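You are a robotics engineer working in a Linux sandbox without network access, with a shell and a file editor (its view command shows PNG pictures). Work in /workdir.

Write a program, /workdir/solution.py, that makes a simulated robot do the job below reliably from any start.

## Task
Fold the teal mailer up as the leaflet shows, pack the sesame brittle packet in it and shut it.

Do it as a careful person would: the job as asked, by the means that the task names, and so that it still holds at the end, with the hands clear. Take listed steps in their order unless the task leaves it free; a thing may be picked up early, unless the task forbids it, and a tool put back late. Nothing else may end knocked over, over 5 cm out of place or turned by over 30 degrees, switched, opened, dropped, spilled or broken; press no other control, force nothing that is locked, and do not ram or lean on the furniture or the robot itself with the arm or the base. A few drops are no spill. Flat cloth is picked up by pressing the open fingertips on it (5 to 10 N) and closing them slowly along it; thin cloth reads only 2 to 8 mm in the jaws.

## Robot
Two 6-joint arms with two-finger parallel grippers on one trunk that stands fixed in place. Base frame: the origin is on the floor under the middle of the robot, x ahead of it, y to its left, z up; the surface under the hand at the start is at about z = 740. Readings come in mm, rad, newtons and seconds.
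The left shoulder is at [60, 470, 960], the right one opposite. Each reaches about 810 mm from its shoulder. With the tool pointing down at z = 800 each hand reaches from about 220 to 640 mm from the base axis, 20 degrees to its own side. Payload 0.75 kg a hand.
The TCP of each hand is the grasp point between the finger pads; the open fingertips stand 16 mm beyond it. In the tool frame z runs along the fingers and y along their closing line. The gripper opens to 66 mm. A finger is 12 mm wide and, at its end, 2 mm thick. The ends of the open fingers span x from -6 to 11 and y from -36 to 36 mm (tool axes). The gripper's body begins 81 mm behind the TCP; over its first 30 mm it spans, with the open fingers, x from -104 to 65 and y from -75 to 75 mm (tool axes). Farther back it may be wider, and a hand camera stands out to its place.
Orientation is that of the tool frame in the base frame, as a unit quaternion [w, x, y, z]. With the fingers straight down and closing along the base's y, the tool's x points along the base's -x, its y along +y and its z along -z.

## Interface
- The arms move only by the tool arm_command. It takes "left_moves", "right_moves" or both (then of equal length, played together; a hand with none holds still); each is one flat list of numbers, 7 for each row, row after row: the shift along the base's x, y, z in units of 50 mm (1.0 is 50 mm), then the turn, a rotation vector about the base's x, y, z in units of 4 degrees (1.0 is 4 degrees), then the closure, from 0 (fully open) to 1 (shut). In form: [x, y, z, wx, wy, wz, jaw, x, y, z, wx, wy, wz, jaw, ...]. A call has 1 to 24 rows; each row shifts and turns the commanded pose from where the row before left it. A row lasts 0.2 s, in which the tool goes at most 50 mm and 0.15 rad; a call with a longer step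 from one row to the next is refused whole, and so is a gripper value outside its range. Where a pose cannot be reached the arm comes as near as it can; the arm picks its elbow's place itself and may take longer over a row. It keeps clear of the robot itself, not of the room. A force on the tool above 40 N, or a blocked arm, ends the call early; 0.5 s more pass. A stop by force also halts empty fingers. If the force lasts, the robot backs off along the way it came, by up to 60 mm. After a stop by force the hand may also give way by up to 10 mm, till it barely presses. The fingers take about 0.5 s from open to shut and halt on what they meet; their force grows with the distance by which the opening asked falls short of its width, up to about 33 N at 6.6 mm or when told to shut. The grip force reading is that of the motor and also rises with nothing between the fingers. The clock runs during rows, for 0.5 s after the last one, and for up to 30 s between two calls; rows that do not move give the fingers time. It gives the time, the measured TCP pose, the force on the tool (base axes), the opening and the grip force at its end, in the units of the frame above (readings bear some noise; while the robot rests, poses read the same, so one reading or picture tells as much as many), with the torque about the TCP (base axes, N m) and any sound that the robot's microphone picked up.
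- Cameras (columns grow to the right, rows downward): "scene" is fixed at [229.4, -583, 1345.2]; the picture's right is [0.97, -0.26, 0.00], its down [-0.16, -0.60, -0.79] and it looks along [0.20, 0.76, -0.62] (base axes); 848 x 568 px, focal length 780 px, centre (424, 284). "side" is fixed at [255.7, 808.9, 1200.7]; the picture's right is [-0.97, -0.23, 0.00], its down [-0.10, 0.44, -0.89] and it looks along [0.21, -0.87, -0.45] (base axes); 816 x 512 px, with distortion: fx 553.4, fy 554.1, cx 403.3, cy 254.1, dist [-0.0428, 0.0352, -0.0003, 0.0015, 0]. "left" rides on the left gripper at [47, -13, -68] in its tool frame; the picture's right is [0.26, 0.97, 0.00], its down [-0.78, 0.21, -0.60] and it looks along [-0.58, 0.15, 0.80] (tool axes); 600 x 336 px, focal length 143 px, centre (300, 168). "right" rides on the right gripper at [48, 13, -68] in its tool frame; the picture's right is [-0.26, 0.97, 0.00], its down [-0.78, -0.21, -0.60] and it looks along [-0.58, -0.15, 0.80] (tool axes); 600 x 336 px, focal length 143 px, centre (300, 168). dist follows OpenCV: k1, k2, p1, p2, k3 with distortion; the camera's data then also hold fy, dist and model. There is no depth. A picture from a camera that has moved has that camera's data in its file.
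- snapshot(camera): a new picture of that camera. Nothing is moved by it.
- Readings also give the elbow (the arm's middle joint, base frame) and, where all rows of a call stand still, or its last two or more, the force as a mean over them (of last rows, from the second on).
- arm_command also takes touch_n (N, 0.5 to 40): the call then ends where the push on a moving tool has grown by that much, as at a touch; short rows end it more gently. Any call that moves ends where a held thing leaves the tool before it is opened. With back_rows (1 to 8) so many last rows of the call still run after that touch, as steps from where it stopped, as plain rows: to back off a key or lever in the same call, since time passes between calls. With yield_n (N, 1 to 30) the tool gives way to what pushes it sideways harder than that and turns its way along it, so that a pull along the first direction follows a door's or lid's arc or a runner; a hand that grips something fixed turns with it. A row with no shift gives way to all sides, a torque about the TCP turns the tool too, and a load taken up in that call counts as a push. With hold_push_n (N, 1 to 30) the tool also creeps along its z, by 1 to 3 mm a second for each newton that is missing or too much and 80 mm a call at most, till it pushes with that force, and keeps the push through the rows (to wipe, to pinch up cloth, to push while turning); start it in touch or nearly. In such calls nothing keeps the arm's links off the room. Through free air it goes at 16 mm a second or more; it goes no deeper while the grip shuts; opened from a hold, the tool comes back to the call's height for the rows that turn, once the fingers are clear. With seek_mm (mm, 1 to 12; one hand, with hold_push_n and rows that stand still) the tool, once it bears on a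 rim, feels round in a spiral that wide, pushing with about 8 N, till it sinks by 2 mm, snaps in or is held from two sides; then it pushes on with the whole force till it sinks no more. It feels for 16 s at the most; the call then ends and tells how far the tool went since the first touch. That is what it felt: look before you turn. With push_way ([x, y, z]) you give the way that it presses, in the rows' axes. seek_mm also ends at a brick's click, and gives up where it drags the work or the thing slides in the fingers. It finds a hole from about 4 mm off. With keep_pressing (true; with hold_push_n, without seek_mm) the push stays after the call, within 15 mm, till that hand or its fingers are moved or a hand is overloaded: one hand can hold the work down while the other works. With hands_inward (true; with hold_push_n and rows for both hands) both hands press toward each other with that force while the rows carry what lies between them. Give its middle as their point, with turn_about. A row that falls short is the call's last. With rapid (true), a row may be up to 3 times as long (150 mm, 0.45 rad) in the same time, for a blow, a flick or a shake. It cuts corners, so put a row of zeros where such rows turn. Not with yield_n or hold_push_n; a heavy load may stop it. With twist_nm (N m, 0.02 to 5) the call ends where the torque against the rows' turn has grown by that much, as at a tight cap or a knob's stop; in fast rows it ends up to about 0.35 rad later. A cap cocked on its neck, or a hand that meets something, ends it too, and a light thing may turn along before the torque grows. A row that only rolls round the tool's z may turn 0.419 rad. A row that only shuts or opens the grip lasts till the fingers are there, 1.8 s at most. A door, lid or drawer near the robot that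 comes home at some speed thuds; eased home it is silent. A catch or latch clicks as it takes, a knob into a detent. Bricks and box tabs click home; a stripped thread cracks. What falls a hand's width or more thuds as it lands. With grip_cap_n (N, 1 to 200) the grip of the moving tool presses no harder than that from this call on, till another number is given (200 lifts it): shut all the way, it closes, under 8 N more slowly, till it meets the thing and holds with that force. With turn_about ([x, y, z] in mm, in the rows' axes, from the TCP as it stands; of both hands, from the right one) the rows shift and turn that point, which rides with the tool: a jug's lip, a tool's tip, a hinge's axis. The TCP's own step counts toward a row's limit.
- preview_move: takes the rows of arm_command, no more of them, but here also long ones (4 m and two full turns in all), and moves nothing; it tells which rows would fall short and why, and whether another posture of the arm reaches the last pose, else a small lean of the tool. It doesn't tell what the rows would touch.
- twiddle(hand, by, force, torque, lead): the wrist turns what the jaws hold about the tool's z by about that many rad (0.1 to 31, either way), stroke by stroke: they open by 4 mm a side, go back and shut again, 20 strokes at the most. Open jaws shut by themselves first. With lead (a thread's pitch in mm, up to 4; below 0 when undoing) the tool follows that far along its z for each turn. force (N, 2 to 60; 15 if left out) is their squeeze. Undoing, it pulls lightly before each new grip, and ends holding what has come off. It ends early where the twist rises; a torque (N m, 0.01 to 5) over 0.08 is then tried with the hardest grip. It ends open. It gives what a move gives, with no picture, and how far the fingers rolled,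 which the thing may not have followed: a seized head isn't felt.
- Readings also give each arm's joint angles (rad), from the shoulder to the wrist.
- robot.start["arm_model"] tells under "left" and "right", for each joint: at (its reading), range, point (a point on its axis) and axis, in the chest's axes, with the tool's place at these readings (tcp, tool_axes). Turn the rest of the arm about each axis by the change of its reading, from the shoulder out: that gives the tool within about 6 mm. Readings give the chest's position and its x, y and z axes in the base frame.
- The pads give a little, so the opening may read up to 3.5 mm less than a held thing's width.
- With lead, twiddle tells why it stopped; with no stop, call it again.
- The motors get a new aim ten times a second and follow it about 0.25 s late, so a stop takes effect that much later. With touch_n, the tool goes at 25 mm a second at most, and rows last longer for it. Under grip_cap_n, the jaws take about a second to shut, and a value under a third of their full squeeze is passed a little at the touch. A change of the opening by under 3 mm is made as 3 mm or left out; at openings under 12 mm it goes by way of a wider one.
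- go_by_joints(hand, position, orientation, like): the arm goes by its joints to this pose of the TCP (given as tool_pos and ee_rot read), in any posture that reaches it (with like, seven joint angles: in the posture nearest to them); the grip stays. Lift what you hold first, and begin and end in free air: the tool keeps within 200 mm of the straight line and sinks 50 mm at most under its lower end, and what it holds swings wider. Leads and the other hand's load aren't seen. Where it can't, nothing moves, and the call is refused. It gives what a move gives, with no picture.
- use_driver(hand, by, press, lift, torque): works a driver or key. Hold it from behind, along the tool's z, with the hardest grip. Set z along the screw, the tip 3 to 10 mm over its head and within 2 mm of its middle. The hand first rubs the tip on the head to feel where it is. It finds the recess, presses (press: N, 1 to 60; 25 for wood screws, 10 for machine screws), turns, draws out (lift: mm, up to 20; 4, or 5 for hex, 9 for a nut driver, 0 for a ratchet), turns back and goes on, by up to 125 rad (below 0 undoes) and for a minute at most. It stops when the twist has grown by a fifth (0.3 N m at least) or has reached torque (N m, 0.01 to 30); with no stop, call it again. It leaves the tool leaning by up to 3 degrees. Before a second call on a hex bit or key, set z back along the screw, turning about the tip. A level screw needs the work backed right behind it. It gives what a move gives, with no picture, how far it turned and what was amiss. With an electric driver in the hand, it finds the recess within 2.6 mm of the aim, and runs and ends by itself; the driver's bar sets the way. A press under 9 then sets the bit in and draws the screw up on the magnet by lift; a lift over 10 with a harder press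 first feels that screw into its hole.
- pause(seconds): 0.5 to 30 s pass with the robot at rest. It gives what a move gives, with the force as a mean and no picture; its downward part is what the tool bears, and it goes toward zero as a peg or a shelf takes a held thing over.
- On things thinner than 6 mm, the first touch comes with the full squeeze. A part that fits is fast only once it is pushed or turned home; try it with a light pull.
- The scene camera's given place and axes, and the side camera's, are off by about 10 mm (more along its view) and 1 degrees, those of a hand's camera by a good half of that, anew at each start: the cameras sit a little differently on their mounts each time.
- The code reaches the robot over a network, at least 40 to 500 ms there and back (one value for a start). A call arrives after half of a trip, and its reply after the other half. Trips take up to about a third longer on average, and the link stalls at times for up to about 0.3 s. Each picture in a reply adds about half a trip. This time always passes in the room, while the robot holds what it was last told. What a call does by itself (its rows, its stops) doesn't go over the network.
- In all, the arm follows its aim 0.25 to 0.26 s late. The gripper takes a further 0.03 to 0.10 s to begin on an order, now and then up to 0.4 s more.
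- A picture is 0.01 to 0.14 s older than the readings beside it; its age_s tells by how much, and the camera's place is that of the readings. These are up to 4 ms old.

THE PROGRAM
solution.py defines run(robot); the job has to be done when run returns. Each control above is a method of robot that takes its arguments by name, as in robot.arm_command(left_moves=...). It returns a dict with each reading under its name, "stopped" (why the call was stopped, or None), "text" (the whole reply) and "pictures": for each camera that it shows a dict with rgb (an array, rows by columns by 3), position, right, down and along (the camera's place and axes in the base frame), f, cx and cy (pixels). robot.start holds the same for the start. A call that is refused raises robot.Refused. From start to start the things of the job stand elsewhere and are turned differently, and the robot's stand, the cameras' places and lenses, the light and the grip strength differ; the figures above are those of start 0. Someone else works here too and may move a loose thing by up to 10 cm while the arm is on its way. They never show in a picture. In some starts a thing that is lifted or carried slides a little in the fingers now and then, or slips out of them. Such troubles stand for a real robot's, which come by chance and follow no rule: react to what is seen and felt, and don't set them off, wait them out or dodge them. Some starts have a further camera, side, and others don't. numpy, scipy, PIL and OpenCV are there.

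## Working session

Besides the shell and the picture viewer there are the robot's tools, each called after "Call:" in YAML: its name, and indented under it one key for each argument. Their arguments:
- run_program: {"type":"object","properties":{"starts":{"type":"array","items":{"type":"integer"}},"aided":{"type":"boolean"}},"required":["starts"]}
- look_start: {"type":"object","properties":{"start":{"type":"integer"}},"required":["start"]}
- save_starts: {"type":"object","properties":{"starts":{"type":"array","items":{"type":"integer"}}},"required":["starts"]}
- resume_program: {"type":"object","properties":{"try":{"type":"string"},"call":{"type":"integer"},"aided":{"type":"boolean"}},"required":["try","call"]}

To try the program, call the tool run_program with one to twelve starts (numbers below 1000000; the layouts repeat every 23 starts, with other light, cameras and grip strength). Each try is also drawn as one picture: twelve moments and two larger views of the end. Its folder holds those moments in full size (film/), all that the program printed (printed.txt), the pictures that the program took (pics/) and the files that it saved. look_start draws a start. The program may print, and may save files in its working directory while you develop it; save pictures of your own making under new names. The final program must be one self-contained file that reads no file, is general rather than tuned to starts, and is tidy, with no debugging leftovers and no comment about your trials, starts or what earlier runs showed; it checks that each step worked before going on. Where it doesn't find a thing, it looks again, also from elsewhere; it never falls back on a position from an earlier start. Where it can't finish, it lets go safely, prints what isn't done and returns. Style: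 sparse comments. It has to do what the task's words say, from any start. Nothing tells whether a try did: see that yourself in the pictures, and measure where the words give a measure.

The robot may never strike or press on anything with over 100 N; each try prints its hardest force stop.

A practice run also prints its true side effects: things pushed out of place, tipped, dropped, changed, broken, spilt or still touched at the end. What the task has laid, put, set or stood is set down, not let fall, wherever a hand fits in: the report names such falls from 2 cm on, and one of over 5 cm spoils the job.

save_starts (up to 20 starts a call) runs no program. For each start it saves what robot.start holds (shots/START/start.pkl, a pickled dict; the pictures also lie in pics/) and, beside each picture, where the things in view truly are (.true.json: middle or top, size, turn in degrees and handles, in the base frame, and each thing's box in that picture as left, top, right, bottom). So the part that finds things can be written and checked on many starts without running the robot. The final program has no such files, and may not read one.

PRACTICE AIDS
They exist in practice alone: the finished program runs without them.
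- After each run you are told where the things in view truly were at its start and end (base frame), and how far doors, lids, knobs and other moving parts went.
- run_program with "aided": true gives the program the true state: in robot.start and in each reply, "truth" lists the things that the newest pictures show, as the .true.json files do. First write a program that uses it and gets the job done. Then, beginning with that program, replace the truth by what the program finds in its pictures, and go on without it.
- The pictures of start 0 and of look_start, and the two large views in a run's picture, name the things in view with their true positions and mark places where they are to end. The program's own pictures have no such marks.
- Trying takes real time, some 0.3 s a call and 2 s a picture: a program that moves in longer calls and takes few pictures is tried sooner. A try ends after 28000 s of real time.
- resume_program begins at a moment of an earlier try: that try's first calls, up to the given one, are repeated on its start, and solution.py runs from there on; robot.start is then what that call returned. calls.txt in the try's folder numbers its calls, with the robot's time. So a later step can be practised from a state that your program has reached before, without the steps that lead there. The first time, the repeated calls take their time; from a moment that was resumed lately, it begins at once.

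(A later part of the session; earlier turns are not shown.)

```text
truly, at the start (base frame, mm): teal mailer middle [361.0, 10.0, 741.0], turned -118.0 degrees; sesame brittle packet middle [349.0, -232.0, 753.0], turned -161.0 degrees; teal mailer inside top [364.0, 8.0, 743.0], turned -118.0 degrees; teal mailer front wall middle [290.0, 47.0, 741.0], turned to 0.0 degrees (shut 90.0, open 0.0); teal mailer left outer wall middle [413.0, 109.0, 741.0], turned to -0.0 degrees (shut 90.0, open 0.0); teal mailer left front ear middle [340.0, 140.0, 741.0], turned to -0.0 degrees (shut 90.0, open 0.0); teal mailer left wall top middle [427.0, 136.0, 741.0], turned to 0.0 degrees (shut 90.0, open 0.0); teal mailer back wall middle [432.0, -28.0, 741.0], turned to -0.0 degrees (shut 90.0, open 0.0); teal mailer left back ear middle [480.0, 66.0, 741.0], turned to 0.0 degrees (shut 90.0, open 0.0); teal mailer left inner wall middle [441.0, 161.0, 741.0], turned to 0.0 degrees (shut 90.0, open 0.0); teal mailer right front ear middle [241.0, -47.0, 741.0], turned to -0.0 degrees (shut 90.0, open 0.0); teal mailer right outer wall middle [308.0, -90.0, 741.0], turned to -0.0 degrees (shut 90.0, open 0.0); teal mailer right back ear middle [381.0, -121.0, 741.0], turned to 0.0 degrees (shut 90.0, open 0.0); teal mailer right inner wall middle [281.0, -142.0, 741.0], turned to 0.0 degrees (shut 90.0, open 0.0); teal mailer right wall top middle [294.0, -116.0, 741.0], turned to 0.0 degrees (shut 90.0, open 0.0); teal mailer right lid wing middle [459.0, -148.0, 741.0], turned to 0.0 degrees (shut 90.0, open 0.0)
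truly, at the end (base frame, mm): teal mailer middle [377.0, -32.0, 741.0], turned -13.0 degrees; teal mailer inside top [378.0, -28.0, 743.0], turned -13.0 degrees; teal mailer lid middle [377.0, -31.0, 792.0], turned to 91.5 degrees (shut 90.0, open 0.0); teal mailer front wall middle [364.0, -85.0, 768.0], turned to 89.4 degrees (shut 90.0, open 0.0); teal mailer tuck flap middle [365.0, -82.0, 767.0], turned to 88.0 degrees (shut 90.0, open 0.0); teal mailer right wall top middle [457.0, -51.0, 795.0], turned to 82.2 degrees (shut 90.0, open 0.0); teal mailer left wall top middle [296.0, -13.0, 795.0], turned to 82.0 degrees (shut 90.0, open 0.0); teal mailer back wall middle [389.0, 20.0, 768.0], turned to 91.0 degrees (shut 90.0, open 0.0); teal mailer right inner wall middle [454.0, -50.0, 769.0], turned to 96.9 degrees (shut 90.0, open 0.0); teal mailer right outer wall middle [461.0, -52.0, 768.0], turned to 89.5 degrees (shut 90.0, open 0.0); teal mailer left inner wall middle [300.0, -14.0, 769.0], turned to 97.1 degrees (shut 90.0, open 0.0); teal mailer left outer wall middle [293.0, -12.0, 768.0], turned to 89.5 degrees (shut 90.0, open 0.0); holder bar middle [385.0, 321.0, 750.0], turned -180.0 degrees; holder bar middle [385.0, 373.0, 750.0], turned -180.0 degrees; leaflet middle [732.0, 4.0, 873.0], turned -92.0 degrees; carbon cartridge middle [395.0, -415.0, 776.0], turned 90.0 degrees
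truly, parts that move: teal mailer front wall turns from 90 (shut) to 0 (open) degrees: 0 at the start, 0 to 139.8 on the way, 89.4 at the end; teal mailer left outer wall turns from 90 (shut) to 0 (open) degrees: -0 at the start, -0.4 to 90.5 on the way, 89.5 at the end; teal mailer left front ear turns from 90 (shut) to 0 (open) degrees: -0 at the start, -10.6 to 157.6 on the way, 89.5 at the end; teal mailer left wall top turns from 90 (shut) to 0 (open) degrees: 0 at the start, -0.2 to 99 on the way, 82 at the end; teal mailer back wall turns from 90 (shut) to 0 (open) degrees: -0 at the start, -0.2 to 160.8 on the way, 91 at the end; teal mailer left back ear turns from 90 (shut) to 0 (open) degrees: 0 at the start, -73.4 to 150.8 on the way, 89.5 at the end; teal mailer left inner wall turns from 90 (shut) to 0 (open) degrees: 0 at the start, -0.1 to 109 on the way, 97.1 at the end; teal mailer right front ear turns from 90 (shut) to 0 (open) degrees: -0 at the start, -10.6 to 154.4 on the way, 89.5 at the end

start 134: the program ran to its end; ended at 810 s after 470 calls; force stops 0; side effects: none; picture: runs/065_start134/film.png
truly, at the start (base frame, mm): teal mailer middle [420.0, -13.0, 741.0], turned 4.0 degrees; sesame brittle packet middle [466.0, -183.0, 753.0], turned -156.0 degrees; teal mailer inside top [420.0, -9.0, 743.0], turned 4.0 degrees; teal mailer left lid wing middle [315.0, 141.0, 741.0], turned to 0.0 degrees (shut 90.0, open 0.0); teal mailer left back ear middle [309.0, 59.0, 741.0], turned to 0.0 degrees (shut 90.0, open 0.0); teal mailer lid middle [409.0, 146.0, 741.0], turned to -0.0 degrees (shut 90.0, open 0.0); teal mailer back wall middle [414.0, 67.0, 741.0], turned to -0.0 degrees (shut 90.0, open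 0.0); teal mailer tuck flap middle [404.0, 221.0, 741.0], turned to -0.0 degrees (shut 90.0, open 0.0); teal mailer left outer wall middle [308.0, -21.0, 741.0], turned to -0.0 degrees (shut 90.0, open 0.0); teal mailer left wall top middle [278.0, -23.0, 741.0], turned to 0.0 degrees (shut 90.0, open 0.0); teal mailer left inner wall middle [249.0, -25.0, 741.0], turned to 0.0 degrees (shut 90.0, open 0.0); teal mailer right lid wing middle [502.0, 154.0, 741.0], turned to 0.0 degrees (shut 90.0, open 0.0); teal mailer left front ear middle [320.0, -99.0, 741.0], turned to -0.0 degrees (shut 90.0, open 0.0); teal mailer right back ear middle [520.0, 73.0, 741.0], turned to 0.0 degrees (shut 90.0, open 0.0); teal mailer front wall middle [426.0, -93.0, 741.0], turned to 0.0 degrees (shut 90.0, open 0.0); carbon cartridge middle [395.0, -365.0, 776.0], turned 90.0 degrees
truly, at the end (base frame, mm): teal mailer middle [373.0, -30.0, 741.0], turned -15.0 degrees; teal mailer inside top [374.0, -26.0, 743.0], turned -15.0 degrees; teal mailer lid middle [373.0, -30.0, 792.0], turned to 91.5 degrees (shut 90.0, open 0.0); teal mailer front wall middle [359.0, -83.0, 768.0], turned to 89.4 degrees (shut 90.0, open 0.0); teal mailer tuck flap middle [360.0, -80.0, 767.0], turned to 88.0 degrees (shut 90.0, open 0.0); teal mailer right wall top middle [453.0, -51.0, 795.0], turned to 81.6 degrees (shut 90.0, open 0.0); teal mailer left wall top middle [293.0, -9.0, 795.0], turned to 81.5 degrees (shut 90.0, open 0.0); teal mailer right lid wing middle [445.0, -49.0, 773.0], turned to 91.4 degrees (shut 90.0, open 0.0); teal mailer right inner wall middle [449.0, -50.0, 769.0], turned to 97.5 degrees (shut 90.0, open 0.0); teal mailer left lid wing middle [302.0, -11.0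, 773.0], turned to 91.8 degrees (shut 90.0, open 0.0); teal mailer back wall middle [387.0, 22.0, 768.0], turned to 91.0 degrees (shut 90.0, open 0.0); teal mailer left front ear middle [285.0, -39.0, 767.0], turned to 89.5 degrees (shut 90.0, open 0.0); teal mailer right outer wall middle [456.0, -52.0, 768.0], turned to 89.5 degrees (shut 90.0, open 0.0); teal mailer left inner wall middle [297.0, -10.0, 769.0], turned to 97.6 degrees (shut 90.0, open 0.0); teal mailer left outer wall middle [290.0, -8.0, 768.0], turned to 89.5 degrees (shut 90.0, open 0.0); teal mailer left back ear middle [301.0, 20.0, 766.0], turned to 89.5 degrees (shut 90.0, open 0.0)
truly, parts that move: teal mailer left lid wing turns from 90 (shut) to 0 (open) degrees: 0 at the start, 0 to 158.9 on the way, 91.8 at the end; teal mailer left back ear turns from 90 (shut) to 0 (open) degrees: 0 at the start, -43.2 to 154.8 on the way, 89.5 at the end; teal mailer lid turns from 90 (shut) to 0 (open) degrees: -0 at the start, -76.2 to 91.5 on the way, 91.5 at the end; teal mailer back wall turns from 90 (shut) to 0 (open) degrees: -0 at the start, -0.4 to 151.9 on the way, 91 at the end; teal mailer tuck flap turns from 90 (shut) to 0 (open) degrees: -0 at the start, -4.2 to 124.8 on the way, 88 at the end; teal mailer left outer wall turns from 90 (shut) to 0 (open) degrees: -0 at the start, -0 to 90.6 on the way, 89.5 at the end; teal mailer left wall top turns from 90 (shut) to 0 (open) degrees: 0 at the start, -0.1 to 94.6 on the way, 81.5 at the end; teal mailer left inner wall turns from 90 (shut) to 0 (open) degrees: 0 at the start, -0.1 to 110 on the way, 97.6 at the end

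start 135: the program ran to its end; ended at 904 s after 513 calls; force stops 0; side effects: none; picture: runs/065_start135/film.png
truly, at the start (base frame, mm): teal mailer middle [485.0, 98.0, 741.0], turned 48.0 degrees; sesame brittle packet middle [520.0, -143.0, 753.0], turned -151.0 degrees; teal mailer inside top [482.0, 101.0, 743.0], turned 48.0 degrees; teal mailer left inner wall middle [370.0, -29.0, 741.0], turned to 0.0 degrees (shut 90.0, open 0.0); teal mailer left wall top middle [389.0, -7.0, 741.0], turned to 0.0 degrees (shut 90.0, open 0.0); teal mailer lid middle [367.0, 205.0, 741.0], turned to -0.0 degrees (shut 90.0, open 0.0); teal mailer tuck flap middle [311.0, 256.0, 741.0], turned to -0.0 degrees (shut 90.0, open 0.0); teal mailer right lid wing middle [429.0, 275.0, 741.0], turned to 0.0 degrees (shut 90.0, open 0.0); teal mailer back wall middle [425.0, 152.0, 741.0], turned to -0.0 degrees (shut 90.0, open 0.0); teal mailer left lid wing middle [303.0, 137.0, 741.0], turned to 0.0 degrees (shut 90.0, open 0.0); teal mailer left outer wall middle [409.0, 15.0, 741.0], turned to -0.0 degrees (shut 90.0, open 0.0); teal mailer left front ear middle [472.0, -33.0, 741.0], turned to -0.0 degrees (shut 90.0, open 0.0); filter lever middle [436.0, -310.0, 749.0], turned -120.0 degrees; teal mailer right back ear middle [498.0, 230.0, 741.0], turned to 0.0 degrees (shut 90.0, open 0.0); teal mailer left back ear middle [355.0, 73.0, 741.0], turned to 0.0 degrees (shut 90.0, open 0.0); carbon cartridge middle [545.0, -315.0, 776.0], turned 90.0 degrees
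truly, at the end (base frame, mm): teal mailer middle [394.0, -26.0, 741.0], turned -13.0 degrees; teal mailer inside top [394.0, -22.0, 743.0], turned -13.0 degrees; teal mailer lid middle [394.0, -26.0, 792.0], turned to 91.5 degrees (shut 90.0, open 0.0); teal mailer front wall middle [382.0, -79.0, 768.0], turned to 89.4 degrees (shut 90.0, open 0.0); teal mailer tuck flap middle [382.0, -76.0, 767.0], turned to 88.0 degrees (shut 90.0, open 0.0); teal mailer right wall top middle [474.0, -44.0, 795.0], turned to 82.8 degrees (shut 90.0, open 0.0); teal mailer left wall top middle [313.0, -8.0, 795.0], turned to 82.8 degrees (shut 90.0, open 0.0); teal mailer left lid wing middle [321.0, -10.0, 773.0], turned to 91.4 degrees (shut 90.0, open 0.0); teal mailer back wall middle [405.0, 26.0, 768.0], turned to 91.0 degrees (shut 90.0, open 0.0); teal mailer left front ear middle [306.0, -38.0, 767.0], turned to 89.5 degrees (shut 90.0, open 0.0); teal mailer right inner wall middle [471.0, -44.0, 769.0], turned to 96.3 degrees (shut 90.0, open 0.0); teal mailer left inner wall middle [317.0, -9.0, 769.0], turned to 96.4 degrees (shut 90.0, open 0.0); teal mailer right outer wall middle [477.0, -45.0, 768.0], turned to 89.5 degrees (shut 90.0, open 0.0); teal mailer left outer wall middle [310.0, -7.0, 768.0], turned to 89.5 degrees (shut 90.0, open 0.0); filter lever middle [436.0, -310.0, 749.0], turned -120.0 degrees; carbon cartridge middle [545.0, -315.0, 776.0], turned 90.0 degrees
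truly, parts that move: teal mailer left inner wall turns from 90 (shut) to 0 (open) degrees: 0 at the start, -0.3 to 105.7 on the way, 96.4 at the end; teal mailer left wall top turns from 90 (shut) to 0 (open) degrees: 0 at the start, -0.5 to 99.4 on the way, 82.8 at the end; teal mailer lid turns from 90 (shut) to 0 (open) degrees: -0 at the start, -77.2 to 91.5 on the way, 91.5 at the end; teal mailer tuck flap turns from 90 (shut) to 0 (open) degrees: -0 at the start, -4.6 to 121.8 on the way, 88 at the end; teal mailer right lid wing turns from 90 (shut) to 0 (open) degrees: 0 at the start, 0 to 158.4 on the way, 91.7 at the end; teal mailer back wall turns from 90 (shut) to 0 (open) degrees: -0 at the start, -0.5 to 160.2 on the way, 91 at the end; teal mailer left lid wing turns from 90 (shut) to 0 (open) degrees: 0 at the start, 0 to 157.9 on the way, 91.4 at the end; teal mailer left outer wall turns from 90 (shut) to 0 (open) degrees: -0 at the start, -0.4 to 90.5 on the way, 89.5 at the end

start 124: the program ran to its end; ended at 331 s after 214 calls; force stops 0; side effects: none; picture: runs/065_start124/film.png
truly, at the start (base frame, mm): teal mailer middle [422.0, 189.0, 741.0], turned -93.0 degrees; sesame brittle packet middle [542.0, 5.0, 753.0], turned 164.0 degrees; teal mailer inside top [426.0, 189.0, 743.0], turned -93.0 degrees; cartridge stopper middle [375.0, -635.0, 771.0], turned 90.0 degrees; spout stand middle [375.0, -675.0, 753.0], turned -90.0 degrees; teal mailer left front ear middle [349.0, 299.0, 742.0], turned to -0.0 degrees (shut 90.0, open 0.0); teal mailer left outer wall middle [429.0, 301.0, 742.0], turned to -0.0 degrees (shut 90.0, open 0.0); teal mailer left wall top middle [430.0, 331.0, 742.0],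 turned to -0.0 degrees (shut 90.0, open 0.0); teal mailer left inner wall middle [432.0, 360.0, 742.0], turned to -0.0 degrees (shut 90.0, open 0.0); teal mailer front wall middle [342.0, 193.0, 742.0], turned to 0.0 degrees (shut 90.0, open 0.0); water filter base middle [504.0, -490.0, 769.0], turned -90.0 degrees; teal mailer left back ear middle [507.0, 290.0, 741.0], turned to 0.0 degrees (shut 90.0, open 0.0); holder bar middle [435.0, 471.0, 750.0], turned -180.0 degrees; teal mailer back wall middle [503.0, 184.0, 741.0], turned to -0.0 degrees (shut 90.0, open 0.0); holder bar middle [435.0, 523.0, 750.0], turned -180.0 degrees; teal mailer right front ear middle [337.0, 88.0, 741.0], turned to -0.0 degrees (shut 90.0, open 0.0)
truly, at the end (base frame, mm): teal mailer middle [422.0, 189.0, 741.0], turned -93.0 degrees; sesame brittle packet middle [542.0, 5.0, 753.0], turned 164.0 degrees; teal mailer inside top [426.0, 189.0, 743.0], turned -93.0 degrees; teal mailer right back ear middle [495.0, 79.0, 741.0], turned to 0.0 degrees (shut 90.0, open 0.0); teal mailer right inner wall middle [413.0, 18.0, 741.0], turned to -0.0 degrees (shut 90.0, open 0.0); teal mailer right wall top middle [414.0, 47.0, 741.0], turned to -0.0 degrees (shut 90.0, open 0.0); teal mailer right outer wall middle [416.0, 77.0, 741.0], turned to -0.0 degrees (shut 90.0, open 0.0); teal mailer right lid wing middle [577.0, 86.0, 741.0], turned to 0.0 degrees (shut 90.0, open 0.0); teal mailer back wall middle [503.0, 184.0, 741.0], turned to -0.0 degrees (shut 90.0, open 0.0); teal mailer right front ear middle [337.0, 88.0, 741.0], turned to -0.0 degrees (shut 90.0, open 0.0); teal mailer lid middle [582.0, 180.0, 741.0], turned to -0.0 degrees (shut 90.0, open 0.0); teal mailer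 tuck flap middle [657.0, 176.0, 741.0], turned to -0.0 degrees (shut 90.0, open 0.0); teal mailer left front ear middle [349.0, 299.0, 742.0], turned to -0.0 degrees (shut 90.0, open 0.0); teal mailer front wall middle [342.0, 193.0, 742.0], turned to 0.0 degrees (shut 90.0, open 0.0); teal mailer left outer wall middle [429.0, 301.0, 742.0], turned to -0.0 degrees (shut 90.0, open 0.0); carbon cartridge middle [445.0, -265.0, 776.0], turned 90.0 degrees
truly, parts that move: teal mailer left front ear turns from 90 (shut) to 0 (open) degrees: -0 at the start, -0 to -0 on the way, -0 at the end; teal mailer left outer wall turns from 90 (shut) to 0 (open) degrees: -0 at the start, -0 to -0 on the way, -0 at the end; teal mailer left wall top turns from 90 (shut) to 0 (open) degrees: -0 at the start, -0 to -0 on the way, -0 at the end; teal mailer left inner wall turns from 90 (shut) to 0 (open) degrees: -0 at the start, -0 to -0 on the way, -0 at the end; teal mailer front wall turns from 90 (shut) to 0 (open) degrees: 0 at the start, 0 to 0 on the way, 0 at the end; teal mailer left back ear turns from 90 (shut) to 0 (open) degrees: 0 at the start, 0 to 0 on the way, 0 at the end; teal mailer back wall turns from 90 (shut) to 0 (open) degrees: -0 at the start, -0 to -0 on the way, -0 at the end; teal mailer right front ear turns from 90 (shut) to 0 (open) degrees: -0 at the start, -0 to -0 on the way, -0 at the end
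```

```bash
cd /workdir; ./sm 065
```

```text
#### 065_start115
LEFT []
#### 065_start116
== 95 the front wall creased try 1 cpu 8 
LEFT []
#### 065_start119
LEFT []
#### 065_start120
== 459 the packet inside try 1 cpu 28 
500 TROUBLE the packet is not where it was seen 
== 513 the packet inside try 2 cpu 40 
LEFT []
#### 065_start121
LEFT []
#### 065_start123
LEFT []
#### 065_start124
49 TROUBLE the packet is not where it was seen 
== 62 the packet out of the way try 1 cpu 20 
104 TROUBLE the packet is not where it was seen 
== 117 the packet out of the way try 2 cpu 38 
159 TROUBLE the packet is not where it was seen 
== 172 the packet out of the way try 3 cpu 57 
214 TROUBLE the packet is not where it was seen 
#### 065_start128
348 doubt ['left wing']   0.84/272 @ 367 0 -89 err 0 2 0 !w-87
LEFT []
#### 065_start130
398 TROUBLE the right arm cannot reach [ 242. -230.  836.] 
== 411 the packet inside try 1 cpu 19 
411 TROUBLE the right arm cannot reach [ 242. -230.  836.] 
== 424 the packet inside try 2 cpu 20 
424 TROUBLE the right arm cannot reach [ 242. -230.  836.] 
== 437 the packet inside try 3 cpu 20 
437 TROUBLE the right arm cannot reach [ 242. -230.  836.] 
#### 065_start134
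LEFT []
#### 065_start135
LEFT []
#### 065_start137
49 TROUBLE the packet is not where it was seen 
== 62 the packet out of the way try 1 cpu 23 
104 TROUBLE the packet is not where it was seen 
== 117 the packet out of the way try 2 cpu 44 
159 TROUBLE the packet is not where it was seen 
== 172 the packet out of the way try 3 cpu 65 
214 TROUBLE the packet is not where it was seen 
```

```bash
cd /workdir && wc -l core.py sight.py steps.py job.py dev.py && cat job.py
```

```text
  280 core.py
  373 sight.py
  599 steps.py
  356 job.py
   69 dev.py
 1677 total
from contextlib import suppress
from functools import partial

from steps import *

PACKET = np.array([(u, v, 0) for u in (-52, -26, 0, 26, 52) for v in (-24, 24)])

BODY = np.array([(x, s * y, z) for s in (-1, 1)
                 for x, y, z in ((-104, 30, -97), (-35, 75, -97), (35, 75, -97), (65, 30, -74), (-32, 68, -70), (22, 68, -70))])


class Job(Folder):
    """Decides from what has been seen which step comes next, and where the mailer and the packet have to lie for it."""

    def __init__(self, robot):
        super().__init__(robot)
        self.corner = self.packet = self.holding = None
        self.parked, self.packed, self.tries = False, False, {}

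    def other(self, hand):
        return self.left if hand is self.right else self.right

    def station(self, name):
        """Poses that both arms work well in, on the table and clear of what stands on the next one."""
        x, y = self.corner
        return np.array({"flat": (max(378, x + 75), min(max(50, y + 190), y + 340), -38),
                         "sides": (max(388, x + 74), min(max(40, y + 238), 120), -90),
                         "lid": (max(368, x + 70), max(5, y + 140), -90),
                         "shut": (max(375, x + 70), max(-15, y + 120), -15)}[name], float)

    def let_go(self):
        holding, self.holding = self.holding, None
        if holding:
            (self.unclamp if holding[1] == "wall" else self.release_lid)(holding[0])

    def hold_wall(self, hand):
        if self.holding != (hand, "wall"):
            self.let_go()
            self.clamp(hand)
            self.holding = (hand, "wall")

    def hold_by_lid(self, hand):
        if self.holding != (hand, "lid"):
            if self.angle("lid") < -15:
                self.hold_wall(self.other(hand))
            else:
                self.let_go()
            self.hold_lid(hand)
            self.let_go()
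            self.holding = (hand, "lid")

    def bring_to(self, name):
        goal = self.station(name)
        for _ in range(9):
            on_table = self.place([(-45, -60, 0), (45, -60, 0)])[:, 0].min() > self.corner[0] or name == "flat"
            if on_table and self.off(goal) < (14 if self.angle("front") < 14 else 32 if name == "flat" else 20):
                return
            self.let_go()
            if self.angle("front") < 60:
                self.drag(self.next_drag(goal), self.corner[0])
            else:
                self.carry(goal)
            self.inspect()
        raise Trouble("the mailer does not stay where it is put")

    def next_drag(self, goal):
        """Far turns are made in parts, and only where the blank has room to swing."""
        here, there, spin = laid(self.pose, MIDDLE), laid(goal, MIDDLE), wrap(goal[2] - self.pose[2])
        far = np.linalg.norm(there - here)
        spin = np.clip(spin, *np.array([-1, 1]) * np.interp(far, (25, 80), (45, 8)))
        middle, yaw = here + (there - here) * min(1, 110 / (far + 1e-9)), self.pose[2] + spin
        return np.r_[(middle - about_z(yaw) @ MIDDLE)[:2], yaw]

    def room(self, packet):
        """How far a packet would lie from all that the folding sweeps over."""
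        flat, sides, corners = self.station("flat"), self.station("sides"), laid(packet, PACKET)
        swept = [laid(flat, MIDDLE), laid(flat, (0, 0, 0)), laid(sides, (0, 0, 0))]
        room = (np.linalg.norm(corners[:, None] - swept, axis=2) - [222, 210, 215]).min()
        blank = np.concatenate([laid(pose, self.belief.blank.rim[::4]) for pose in between(self.pose, [*flat[:2], self.pose[2]], 4)])
        return min(room, np.linalg.norm(corners[:, None] - blank, axis=2).min() - 12)

    def parking_place(self):
        x, y = self.corner
        places = []
        for place in np.mgrid[max(x + 50, 340):min(x + 420, 600):10, max(y - 30, -250):0:10, -135:1:45].reshape(3, -1).T:
            corners = laid(place, PACKET)
            room = min(self.room(place), corners[:, 0].min() - x - 10, corners[:, 1].min() - y + 60)
            places.append((min(room, 22) - 0.02 * np.hypot(place[0] - 490, place[1] + 200) - 0.3 * max(y - place[1], 0), tuple(place)))
        for _, place in sorted(places, reverse=True):
            if any(self.ease(place, flip, lean) > 3 for flip in (0, 180) for lean in (-8, 0, 8)):
                return np.array(place)
        raise Trouble("there is no place for the packet")

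    def grip(self, pose, flip, lean, height):
        """Tip and axes of the hand over a packet; it leans along the packet, toward its camera's side."""
        away = np.r_[pose[:2] - self.right.arm.points[0, :2], 0]
        tilt, axes = np.interp(np.linalg.norm(away), (580, 660), (0, 0.2)) * np.cross(DOWN, unit(away)), about_z(pose[2] + flip)
        if height < 100:
            tilt = axes[:, 0] * (tilt @ axes[:, 0])
        return np.array([*pose[:2], TABLE + height]), turn(tilt) @ axes @ tool_axes(lean, 0, 0)

    def ease(self, pose, flip, lean):
        """How well the arm reaches a grip, and how clear the hand stays of whatever stands on the next table."""
        grips = [self.grip(pose, flip, lean, height) for height in (13, 52, 115)]
        body = grips[0][0] + BODY @ grips[0][1].T
        clear = np.maximum(body[:, 1] - self.corner[1] + 70, body[:, 2] - TABLE - 98).min()
        for grip in grips:
            clear = min(clear, self.right.ease(*grip)) if clear > -10 else clear
        return clear

    def see_packet(self, cameras, near, reach, least=0.45, top=TABLE + 26):
        """The packet's pose, with the yaw nearest to that of the pose where it is looked for."""
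        pose = find_packet(self.views(cameras), near, reach, least, top)
        self.note(f"packet seen {pose}")
        return None if pose is None else np.r_[pose[:2], near[2] + wrap(2 * (pose[2] - near[2])) / 2]

    def seek_packet(self):
        hand, (x, y) = self.right, self.corner
        hand.tip = TIP
        for spot, lean in (((330, -200, 990), -8), ((430, y + 90, 930), -20), ((400, y + 230, 950), -20)):
            self.play({hand: hand.swing(np.array(spot), tool_axes(lean, -8, 180), 0)})
            self.packet = self.see_packet(self.cameras, (440, y + 200, 0), (250, 340), 0.36)
            if self.packet is not None:
                return
        raise Trouble("the packet is nowhere to be seen")

    def draw_packet(self):
        """Draw a packet that lies too far off for a grip toward the shoulder, under a fingertip."""
        hand, pose = self.right, self.packet
        toward = np.r_[unit(hand.arm.points[0, :2] - pose[:2]), 0]
        spot = max((laid(pose, (u, 0, 26)) for u in (-30, 0, 30)), key=lambda point: point @ toward)
        axes = tool_axes(*toward[:2] * 38, 180)
        self.play({hand: hand.swing(spot - DOWN * 70 + toward * 15, axes, 1)})
        self.packet = self.see_packet(["right"], pose, (110, 110))
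        if self.packet is None or np.abs(self.packet - pose).max() > 12:
            return
        self.move(hand, (spot - DOWN * 25,), (spot - DOWN * 6,), step=8)
        self.press(hand, 4)
        self.move(hand, (hand.at() + toward * 90, tool_axes(*toward[:2] * 24, 180), None, DOWN * 4 + toward), step=10)
        self.move(hand, (hand.at() - DOWN * 8, None, None, (0, 0, 0)), (hand.at() - DOWN * 90,))
        self.packet = self.see_packet(["right"], pose + toward * 80, (110, 110))

    def take_packet(self, goal):
        """Grip the packet in a way that also suits the goal; gives the hand's lean and the goal as the hand will lie there."""
        hand = self.right
        hand.tip = TIP
        for _ in range(6):
            if self.packet is None:
                self.seek_packet()
            aim, leans = self.packet, (0, 8, -8, 16, -16, 26, -26)
            here, there = ({(flip, lean): min(self.ease(pose, flip, lean), 10) for flip in (0, 180) for lean in leans} for pose in (aim, goal))
            merit, flip, last, lean = max((here[a, lean] + there[b, lean] - 0.2 * abs(lean) - 0.015 * abs(wrap(aim[2] + a - goal[2] - b)), a, b, lean)
                                          for a, lean in here for b in (0, 180))
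            if merit < -5:
                self.draw_packet()
                continue
            self.play({hand: hand.swing(*self.grip(aim, flip, lean, 115), 0)})
            self.packet = self.see_packet(["right"], aim, (110, 110))
            if self.packet is not None and np.abs(self.packet - aim).max() < 25:
                self.move(hand, self.grip(self.packet, flip, lean, 52))
                closer = self.see_packet(["right"], self.packet, (12, 12))
                if closer is not None:
                    break
                self.move(hand, self.grip(self.packet, flip, lean, 115))
        else:
            raise Trouble("the packet is not where it was seen")
        self.packet = None
        self.move(hand, self.grip(closer, flip, lean, 36), self.grip(closer, flip, lean, 13), step=8)
        self.move(hand, (None, None, 1), *[()] * 6, grip_cap_n=14)
        if not 42 < hand.opening < 52:
            raise Trouble("the packet is not in the fingers")
        self.carrying = True
        self.move(hand, self.grip(closer, flip, lean, 30), step=10)
        return partial(self.grip, flip=last, lean=lean)

    def lead_packet(self, tip, R):
        """Carry the packet low and level, rolling the wrist the way round that its joint allows."""
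        hand = self.right
        here, axes = hand.aim()
        goal = hand.arm.posture(tip - R @ TIP, R)
        if goal is None:
            raise Trouble("the packet's place is out of reach")
        spin = np.degrees(rotvec(R @ axes.T)[2])
        roll = np.degrees(goal[5] - hand.q[5] - (goal[0] - hand.q[0]) * hand.arm.axes[0, 2] / hand.arm.axes[5, 2]) * hand.arm.axes[5, 2]
        spin += 360 * round((roll - spin) / 360)
        rest = rotvec(R @ (about_z(spin) @ axes).T)
        self.move(hand, *[(here + (tip - here) * k, turn(rest * k) @ about_z(spin * k) @ axes) for k in np.linspace(0, 1, 5)[1:]])

    def put_packet(self, grip, goal, floor):
        hand = self.right
        self.move(hand, grip(goal, height=floor + 19), step=8)
        self.press(hand, 4)
        self.carrying = False
        self.note(f"packet down {hand.opening}", hand)
        self.move(hand, (None, None, 0.15, (0, 0, 0)), (), (), grip(goal, height=70), (*grip(goal, height=115), 0), grip_cap_n=200)
        self.packet = self.see_packet(["right"], goal, (40, 40), top=TABLE + floor + 26)

    def park_packet(self):
        place = self.parking_place()
        grip = self.take_packet(place)
        self.lead_packet(*grip(place, height=30))
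        self.put_packet(grip, place, 0)
        self.parked = self.packet is not None and np.abs(self.packet - place).max() < 20

    def in_box(self):
        if self.packet is None:
            return False
        u, v, _ = ((laid(self.packet, PACKET) - self.place((0, 0, 0))) @ about_z(self.pose[2])).T
        return np.abs(u).max() < 82 and np.abs(v).max() < 58

    def pack(self):
        hand = self.right
        self.let_go()
        if self.packet is None:
            self.seek_packet()
        if not self.in_box():
            pose, grip = self.pose, self.take_packet(self.pose)
            self.inspect()
            if self.off(pose) > 30:
                raise Trouble("the mailer has moved")
            inside = np.r_[self.place((0, -3, 0))[:2], self.pose[2]]
            self.move(hand, (np.r_[hand.aim()[0][:2], TABLE + 86],))
            self.lead_packet(*grip(inside, height=86))
            self.move(hand, grip(inside, height=45))
            self.put_packet(grip, inside, 2.7)
            self.go(hand, ((30, -90, 130),))
        self.packed = self.in_box()

    def raise_walls(self):
        if self.angle("back") < 35:
            self.raise_back()
        else:
            self.come_behind()
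        self.overfold_back()

    def tuck_ear(self, hand, name):
        self.hold_wall(self.other(hand))
        self.fold_ear(hand, name)

    def close_side(self, hand):
        self.hold_wall(self.other(hand))
        if self.angle(hand.name + " outer") < 30:
            if self.angle("back") < 86:
                self.seat_ear(hand)
            self.raise_side(hand, self.other(hand))
            return
        clicks, side = self.clicks, hand.name + " "
        try:
            self.lock_side(hand)
        finally:
            if self.clicks == clicks:
                self.expect({side + "outer": 60, side + "top": 55, side + "inner": 55}, 12)
            else:
                for hinge, angle in (("outer", 89.5), ("top", 82), ("inner", 97.5), ("front ear", 89.5), ("back ear", 89.5)):
                    self.belief.fix(side + hinge, angle)
                for hinge in ("front", "back"):
                    self.belief.expect(hinge, 89.5, 1)

    def turn_wing(self, hand):
        self.hold_by_lid(self.other(hand))
        self.fold_wing(hand)

    def fold_tuck(self):
        self.hold_by_lid(self.left)
        self.tilt_lid(self.left, 80)
        self.clamp(self.right)
        self.holding = (self.right, "wall")
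        self.crease_tuck(self.left, 80)
        self.let_go()

    def close_lid(self):
        if self.angle("lid") < -15:
            self.hold_wall(self.right)
            self.raise_lid()
            self.let_go()
            return
        self.let_go()
        self.back_up()
        self.shut()

    def steps(self):
        """The leaflet's steps as (what is wanted, whether it is so, where it is done, how)."""
        angle, left, right = self.angle, self.left, self.right
        parked = self.parked or angle("front") > 14 or self.packet is not None and self.room(self.packet) > 0
        steps = [("the packet out of the way", parked, None, self.park_packet),
                 ("the front wall creased", angle("front") > 14, "flat", self.crease_front),
                 ("the front wall up", angle("front") > 70, "flat", self.raise_front),
                 ("the back wall up", angle("back") > 66 and (angle("lid") < -12 or angle("right front ear") > 40), "flat", self.raise_walls)]
        steps += [(f"the {hand.name} {name} ear in", angle(f"{hand.name} {name} ear") > 72, "sides", partial(self.tuck_ear, hand, name))
                  for hand in (right, left) for name in ("front", "back")]
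        steps += [(f"the {hand.name} side wall locked", angle(hand.name + " outer") > 86 and angle(hand.name + " inner") > 90,
                   "sides", partial(self.close_side, hand)) for hand in (left, right)]
        steps += [(f"the {hand.name} lid wing folded", angle(hand.name + " wing") > 78, "lid", partial(self.turn_wing, hand))
                  for hand in (left, right)]
        return steps + [("the tuck flap folded", angle("tuck") > 40, "lid", self.fold_tuck),
                        ("the packet inside", self.packed, "shut", self.pack),
                        ("the lid shut", angle("lid") > 86, "shut", self.close_lid)]

    def back_off(self):
        """Set down what is carried, let go of everything and take both hands up and away."""
        def set_down(hand):
            if carrying and hand is self.right and 42 < hand.opening < 52:
                self.move(hand, (np.r_[hand.at()[:2], TABLE + 19],), step=8, touch_n=12)
                self.press(hand, 4)

        def unclasp(hand):
            self.move(hand, (hand.at(), None, max(min(hand.jaw, 0.87 - hand.opening / 66), 0), (0, 0, 0)), (), (), grip_cap_n=200)

        def draw_out(hand):
            self.move(hand, (hand.at() - hand.R[:, 2] * np.clip(930 - hand.at()[2], 5, 90),))

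        def rise(hand):
            self.move(hand, (np.r_[0.9 * hand.at()[:2] + 0.1 * hand.arm.points[0, :2], max(hand.at()[2], 950)],))
        carrying, self.holding, self.carrying = self.carrying, None, False
        for hand in sorted(self.hands, key=lambda hand: np.linalg.norm(hand.push) > 9):
            for move in (set_down, unclasp, self.ease_off, draw_out, rise):
                with suppress(Trouble, self.robot.Refused):
                    move(hand)
        self.home(*self.hands)

    def survey(self):
        for hand in self.hands:
            self.ease_off(hand)
        self.home(*self.hands)
        self.corner = find_corner(self.inspect((190, 230), 180), self.pose)
        self.seek_packet()

    def work(self):
        """Do the first step that is not done, again and again; gives what is left undone."""
        troubled = False
        while True:
            try:
                if troubled:
                    self.back_off()
                    self.inspect()
                troubled, what = False, "the mailer found"
                if self.corner is None:
                    self.survey()
                left = [step for step in self.steps() if not step[1]]
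                if not left:
                    return []
                what, _, station, how = left[0]
                self.again = self.tries.get(what, 0)
                if self.again >= 7:
                    return [step[0] for step in left]
                self.begin(what)
                self.tries[what] = self.again + 1
                if station:
                    self.bring_to(station)
                how()
                self.inspect()
            except (Trouble, self.robot.Refused) as trouble:
                self.note(f"TROUBLE {trouble}")
                troubled, self.tries[None] = True, self.tries.get(None, 0) + 1
                if self.tries[None] > self.patience:
                    return [step[0] for step in self.steps() if not step[1]] if self.corner is not None else ["the mailer found"]
```

```bash
cd /workdir && cat dev.py sol sm && grep -n -i "packet\|TROUBLE" runs/065_start124/log.txt | cut -c1-260 | head -50
```

```text
import sys,os,pickle,time,traceback; sys.path.insert(0,'/workdir')
from job import *
import job as jobmod
np.set_printoptions(precision=1,suppress=True,linewidth=200)
TRUE={'front wall':'front','back wall':'back','lid':'lid','tuck flap':'tuck',**{f'{w} {a}':f'{w} {b}' for w in HANDS for a,b in {'front ear':'front ear','back ear':'back ear','outer wall':'outer','wall top':'top','inner wall':'inner','lid wing':'wing'}.items()}}
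AB={v:(v[0].upper() if v!='lid' else v) if ' ' not in v else ''.join(w[0] for w in v.split()[1:])+'-+'[v[0]=='r'] for v in TRUE.values()}
class Spy:
    def __init__(s,r,d): s.r=r; s.d=d; s.start=r.start; s.Refused=r.Refused
    def __getattr__(s,k):
        def f(*a,**kw):
            r=getattr(s.r,k)(*a,**kw); s.d.calls+=1; s.d.upd(r)
            ex=[l for l in r.get('text','').split('\n') if l and not l.startswith(('left_','right_','time','chest','left joints','right joints','stops so far'))]
            if ex and k!='snapshot': s.d.P('  >',s.d.calls,ex)
            return r
        return f
class Stop(Exception): pass
class Dev(Job):
    patience=3; until=None; shown={}
    def __init__(s,robot,resume=None):
        s.fake=type(robot).__name__=='Fake'; log=open('log.txt','w'); s.calls=0; s.truth={}; s.upd(robot.start)
        if resume:
            import glob; C=[pickle.load(open(glob.glob(f'/workdir/runs/{run}*/ck{call:03d}.pkl')[0],'rb')) for run,call in resume]
            s.__dict__.update(min(C,key=lambda c:sum(np.linalg.norm(h.reading[0]-robot.start[h.name+'_tool_pos']) for h in c['hands']))); s.belief.blank=Blank(); s.tries={}; s.belief.__dict__.setdefault('free',np.ones(19))
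            if s.fake: robot.restore(s)
        else: Job.__init__(s,robot)
        s.log=log; s.robot=Spy(robot,s); s.recs=[]; s.lags=[]; s.t0=time.process_time()
        if s.fake: robot.job=s
    def upd(s,r):
        for t in r.get('truth',[]): s.truth[t['name'].replace('teal mailer ','')]=t
    def P(s,*a): print(*a,file=s.log,flush=True)
    def true_pose(s):
        m=s.truth.get('teal mailer'); return np.array([*m['centre'][:2],m['yaw']],float) if m else np.zeros(3)
    def angles(s): return {TRUE[k]:v['now'] for k,v in s.truth.items() if k in TRUE and 'now' in v}
    def note(s,tag,hand=None,fit=None):
        A=s.angles(); ch={k:v for k,v in A.items() if abs(v-s.shown.get(k,0))>1.9}; s.shown={**s.shown,**ch}; t=s.truth.get('teal mailer',{}).get('tilt')
        o=[s.calls,tag,' '.join(f'{AB[k]}={v:.0f}' for k,v in ch.items()),*(['tilt',t] if t else [])]
        if fit is not None:
            e=fit.x[:3]-s.true_pose(); e[2]=wrap(e[2])
            o+=[hand.name[0] if hand else '',f'{fit.share:.2f}/{fit.expected.sum():.0f}','@',*fit.x[:3].round().astype(int),'err',*e.round().astype(int),' '.join(f'!{AB[k]}{fit.x[s.belief.index(k)]:.0f}' for k,v in A.items() if abs(fit.x[s.belief.index(k)]-v)>4)]
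        elif hand: o+=[s.local(hand),'F',s.net(hand),'max',*[int(np.linalg.norm(h.force)) for h in s.hands]]
        s.P(*o)
    def net(s,h): return (about_z(-s.pose[2])@h.force).round().astype(int)
    def views(s,cameras):
        V=Job.views(s,cameras)
        s.recs.append(dict(call=s.calls,cams=list(cameras),x=s.belief.x.copy(),cov=s.belief.cov.astype('f8'),doubts=dict(s.doubts),joints={h.name:h.joints for h in s.hands},mounts={h.name:h.mount for h in s.hands},pose=s.true_pose(),angle=s.angles(),stage=[f.name for f in traceback.extract_stack() if 'job.py' in f.filename or 'steps.py' in f.filename]))
        pickle.dump(s.recs,open('recs.pkl','wb')); return V
    def begin(s,what):
        s.P('==',s.calls,what,'try',s.tries.get(what,0),f'cpu {time.process_time()-s.t0:.0f}',s.corner if len(s.tries)<2 else '')
        if not s.fake:
            b=s.belief.blank; s.belief.blank=None
            pickle.dump({k:v for k,v in s.__dict__.items() if k not in('robot','log','fake','recs','lags')},open(f'ck{s.calls:03d}.pkl','wb')); s.belief.blank=b
        if s.until and s.until in what or s.tries.get(what,0)>=s.most: raise Stop
    most=5
    def go_on(s,until=None):
        s.until=until
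        try: s.P('LEFT',s.work())
        except Stop: s.P('STOP')
        s.P('END',s.calls,s.true_pose(),{AB[k]:round(v) for k,v in s.angles().items()},s.truth.get('sesame brittle packet',{}).get('centre'))
class Dry(Dev):
    def press(s,hand,force): s.move(hand,(hand.aim()[0]-[0,0,3],))
    def look(s,hand): pass
    def inspect(s,*a): s.doubts={}
    def survey(s):
        s.belief.x[:3]=s.true_pose(); s.home(*s.hands); s.corner=np.array(s.robot.r.corner,float); p=s.truth['sesame brittle packet']; s.packet=np.r_[p['centre'][:2],p['yaw']]
    def see_packet(s,cameras,near,*a,**k): return np.array(near,float)
    def lock_side(s,h): Job.lock_side(s,h); s.clicks+=2
    def note(s,tag,*a):
        if 'TROUBLE' in tag: print(tag,[f'{x.name}:{x.lineno}' for x in traceback.extract_tb(sys.exc_info()[2])][1:-1]); raise Stop
def Make(robot,resume=None): return (Dry if type(robot).__name__=='Fake' else Dev)(robot,resume)
#!/bin/bash
# sol "until" run:call ...
U=$1; shift; L=""; for a in "$@"; do L="$L('${a%:*}',${a#*:}),"; done
printf "import sys; sys.path.insert(0,'/workdir')\nfrom dev import *\ndef run(robot):\n    Make(robot,[$L]).go_on('$U')\n" > /workdir/solution.py
#!/bin/bash
for R in /workdir/runs/$1*; do echo "#### $(basename $R)"; grep -E "TROUBLE|>|LEFT|STOP|doubt|try [1-9]" $R/log.txt | grep -Ev "stops so far|click, click|side wall locked try 1|lid shut try 1|held thing|doubt \['tuck'\]|doubt \['(left|right) wing'\] +[0-9./]+ @[^!]*$" | cut -c1-${2:-110} | head -${3:-7}; done
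2:12 packet seen [549.2   8.2 -15. ] 
3:== 12 the packet out of the way try 0 cpu 4 [ 240. -159.]
4:14 packet seen None 
5:19 packet seen [549.2   8.2 -15. ] 
6:21 packet seen None 
7:26 packet seen [549.2   8.2 -15. ] 
8:28 packet seen None 
9:33 packet seen [549.2   8.2 -15. ] 
10:35 packet seen None 
11:40 packet seen [549.2   8.2 -15. ] 
12:42 packet seen None 
13:47 packet seen [549.2   8.2 -15. ] 
14:49 packet seen None 
15:49 TROUBLE the packet is not where it was seen 
17:== 62 the packet out of the way try 1 cpu 20 
18:67 packet seen [550.    9.8 -15. ] 
19:69 packet seen None 
20:74 packet seen [550.    9.8 -15. ] 
21:76 packet seen None 
22:81 packet seen [550.    9.8 -15. ] 
23:83 packet seen None 
24:88 packet seen [550.    9.8 -15. ] 
25:90 packet seen None 
26:95 packet seen [549.2   9.8 -15. ] 
27:97 packet seen None 
28:102 packet seen [549.2   9.8 -14. ] 
29:104 packet seen None 
30:104 TROUBLE the packet is not where it was seen 
32:== 117 the packet out of the way try 2 cpu 38 
33:122 packet seen [550.    9.8 -14. ] 
34:124 packet seen None 
35:129 packet seen [550.    9.8 -14. ] 
36:131 packet seen None 
37:136 packet seen [550.    9.8 -14. ] 
38:138 packet seen None 
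39:143 packet seen [550.    9.8 -15. ] 
40:145 packet seen None 
41:150 packet seen [550.    9.8 -14. ] 
42:152 packet seen None 
43:157 packet seen [550.    9.8 -14. ] 
44:159 packet seen None 
45:159 TROUBLE the packet is not where it was seen 
47:== 172 the packet out of the way try 3 cpu 57 
48:177 packet seen [550.   10.5 -15. ] 
49:179 packet seen None 
50:184 packet seen [550.   10.5 -15. ] 
51:186 packet seen None 
52:191 packet seen [550.   10.5 -15. ] 
53:193 packet seen None 
54:198 packet seen [550.   10.5 -15. ] 
```

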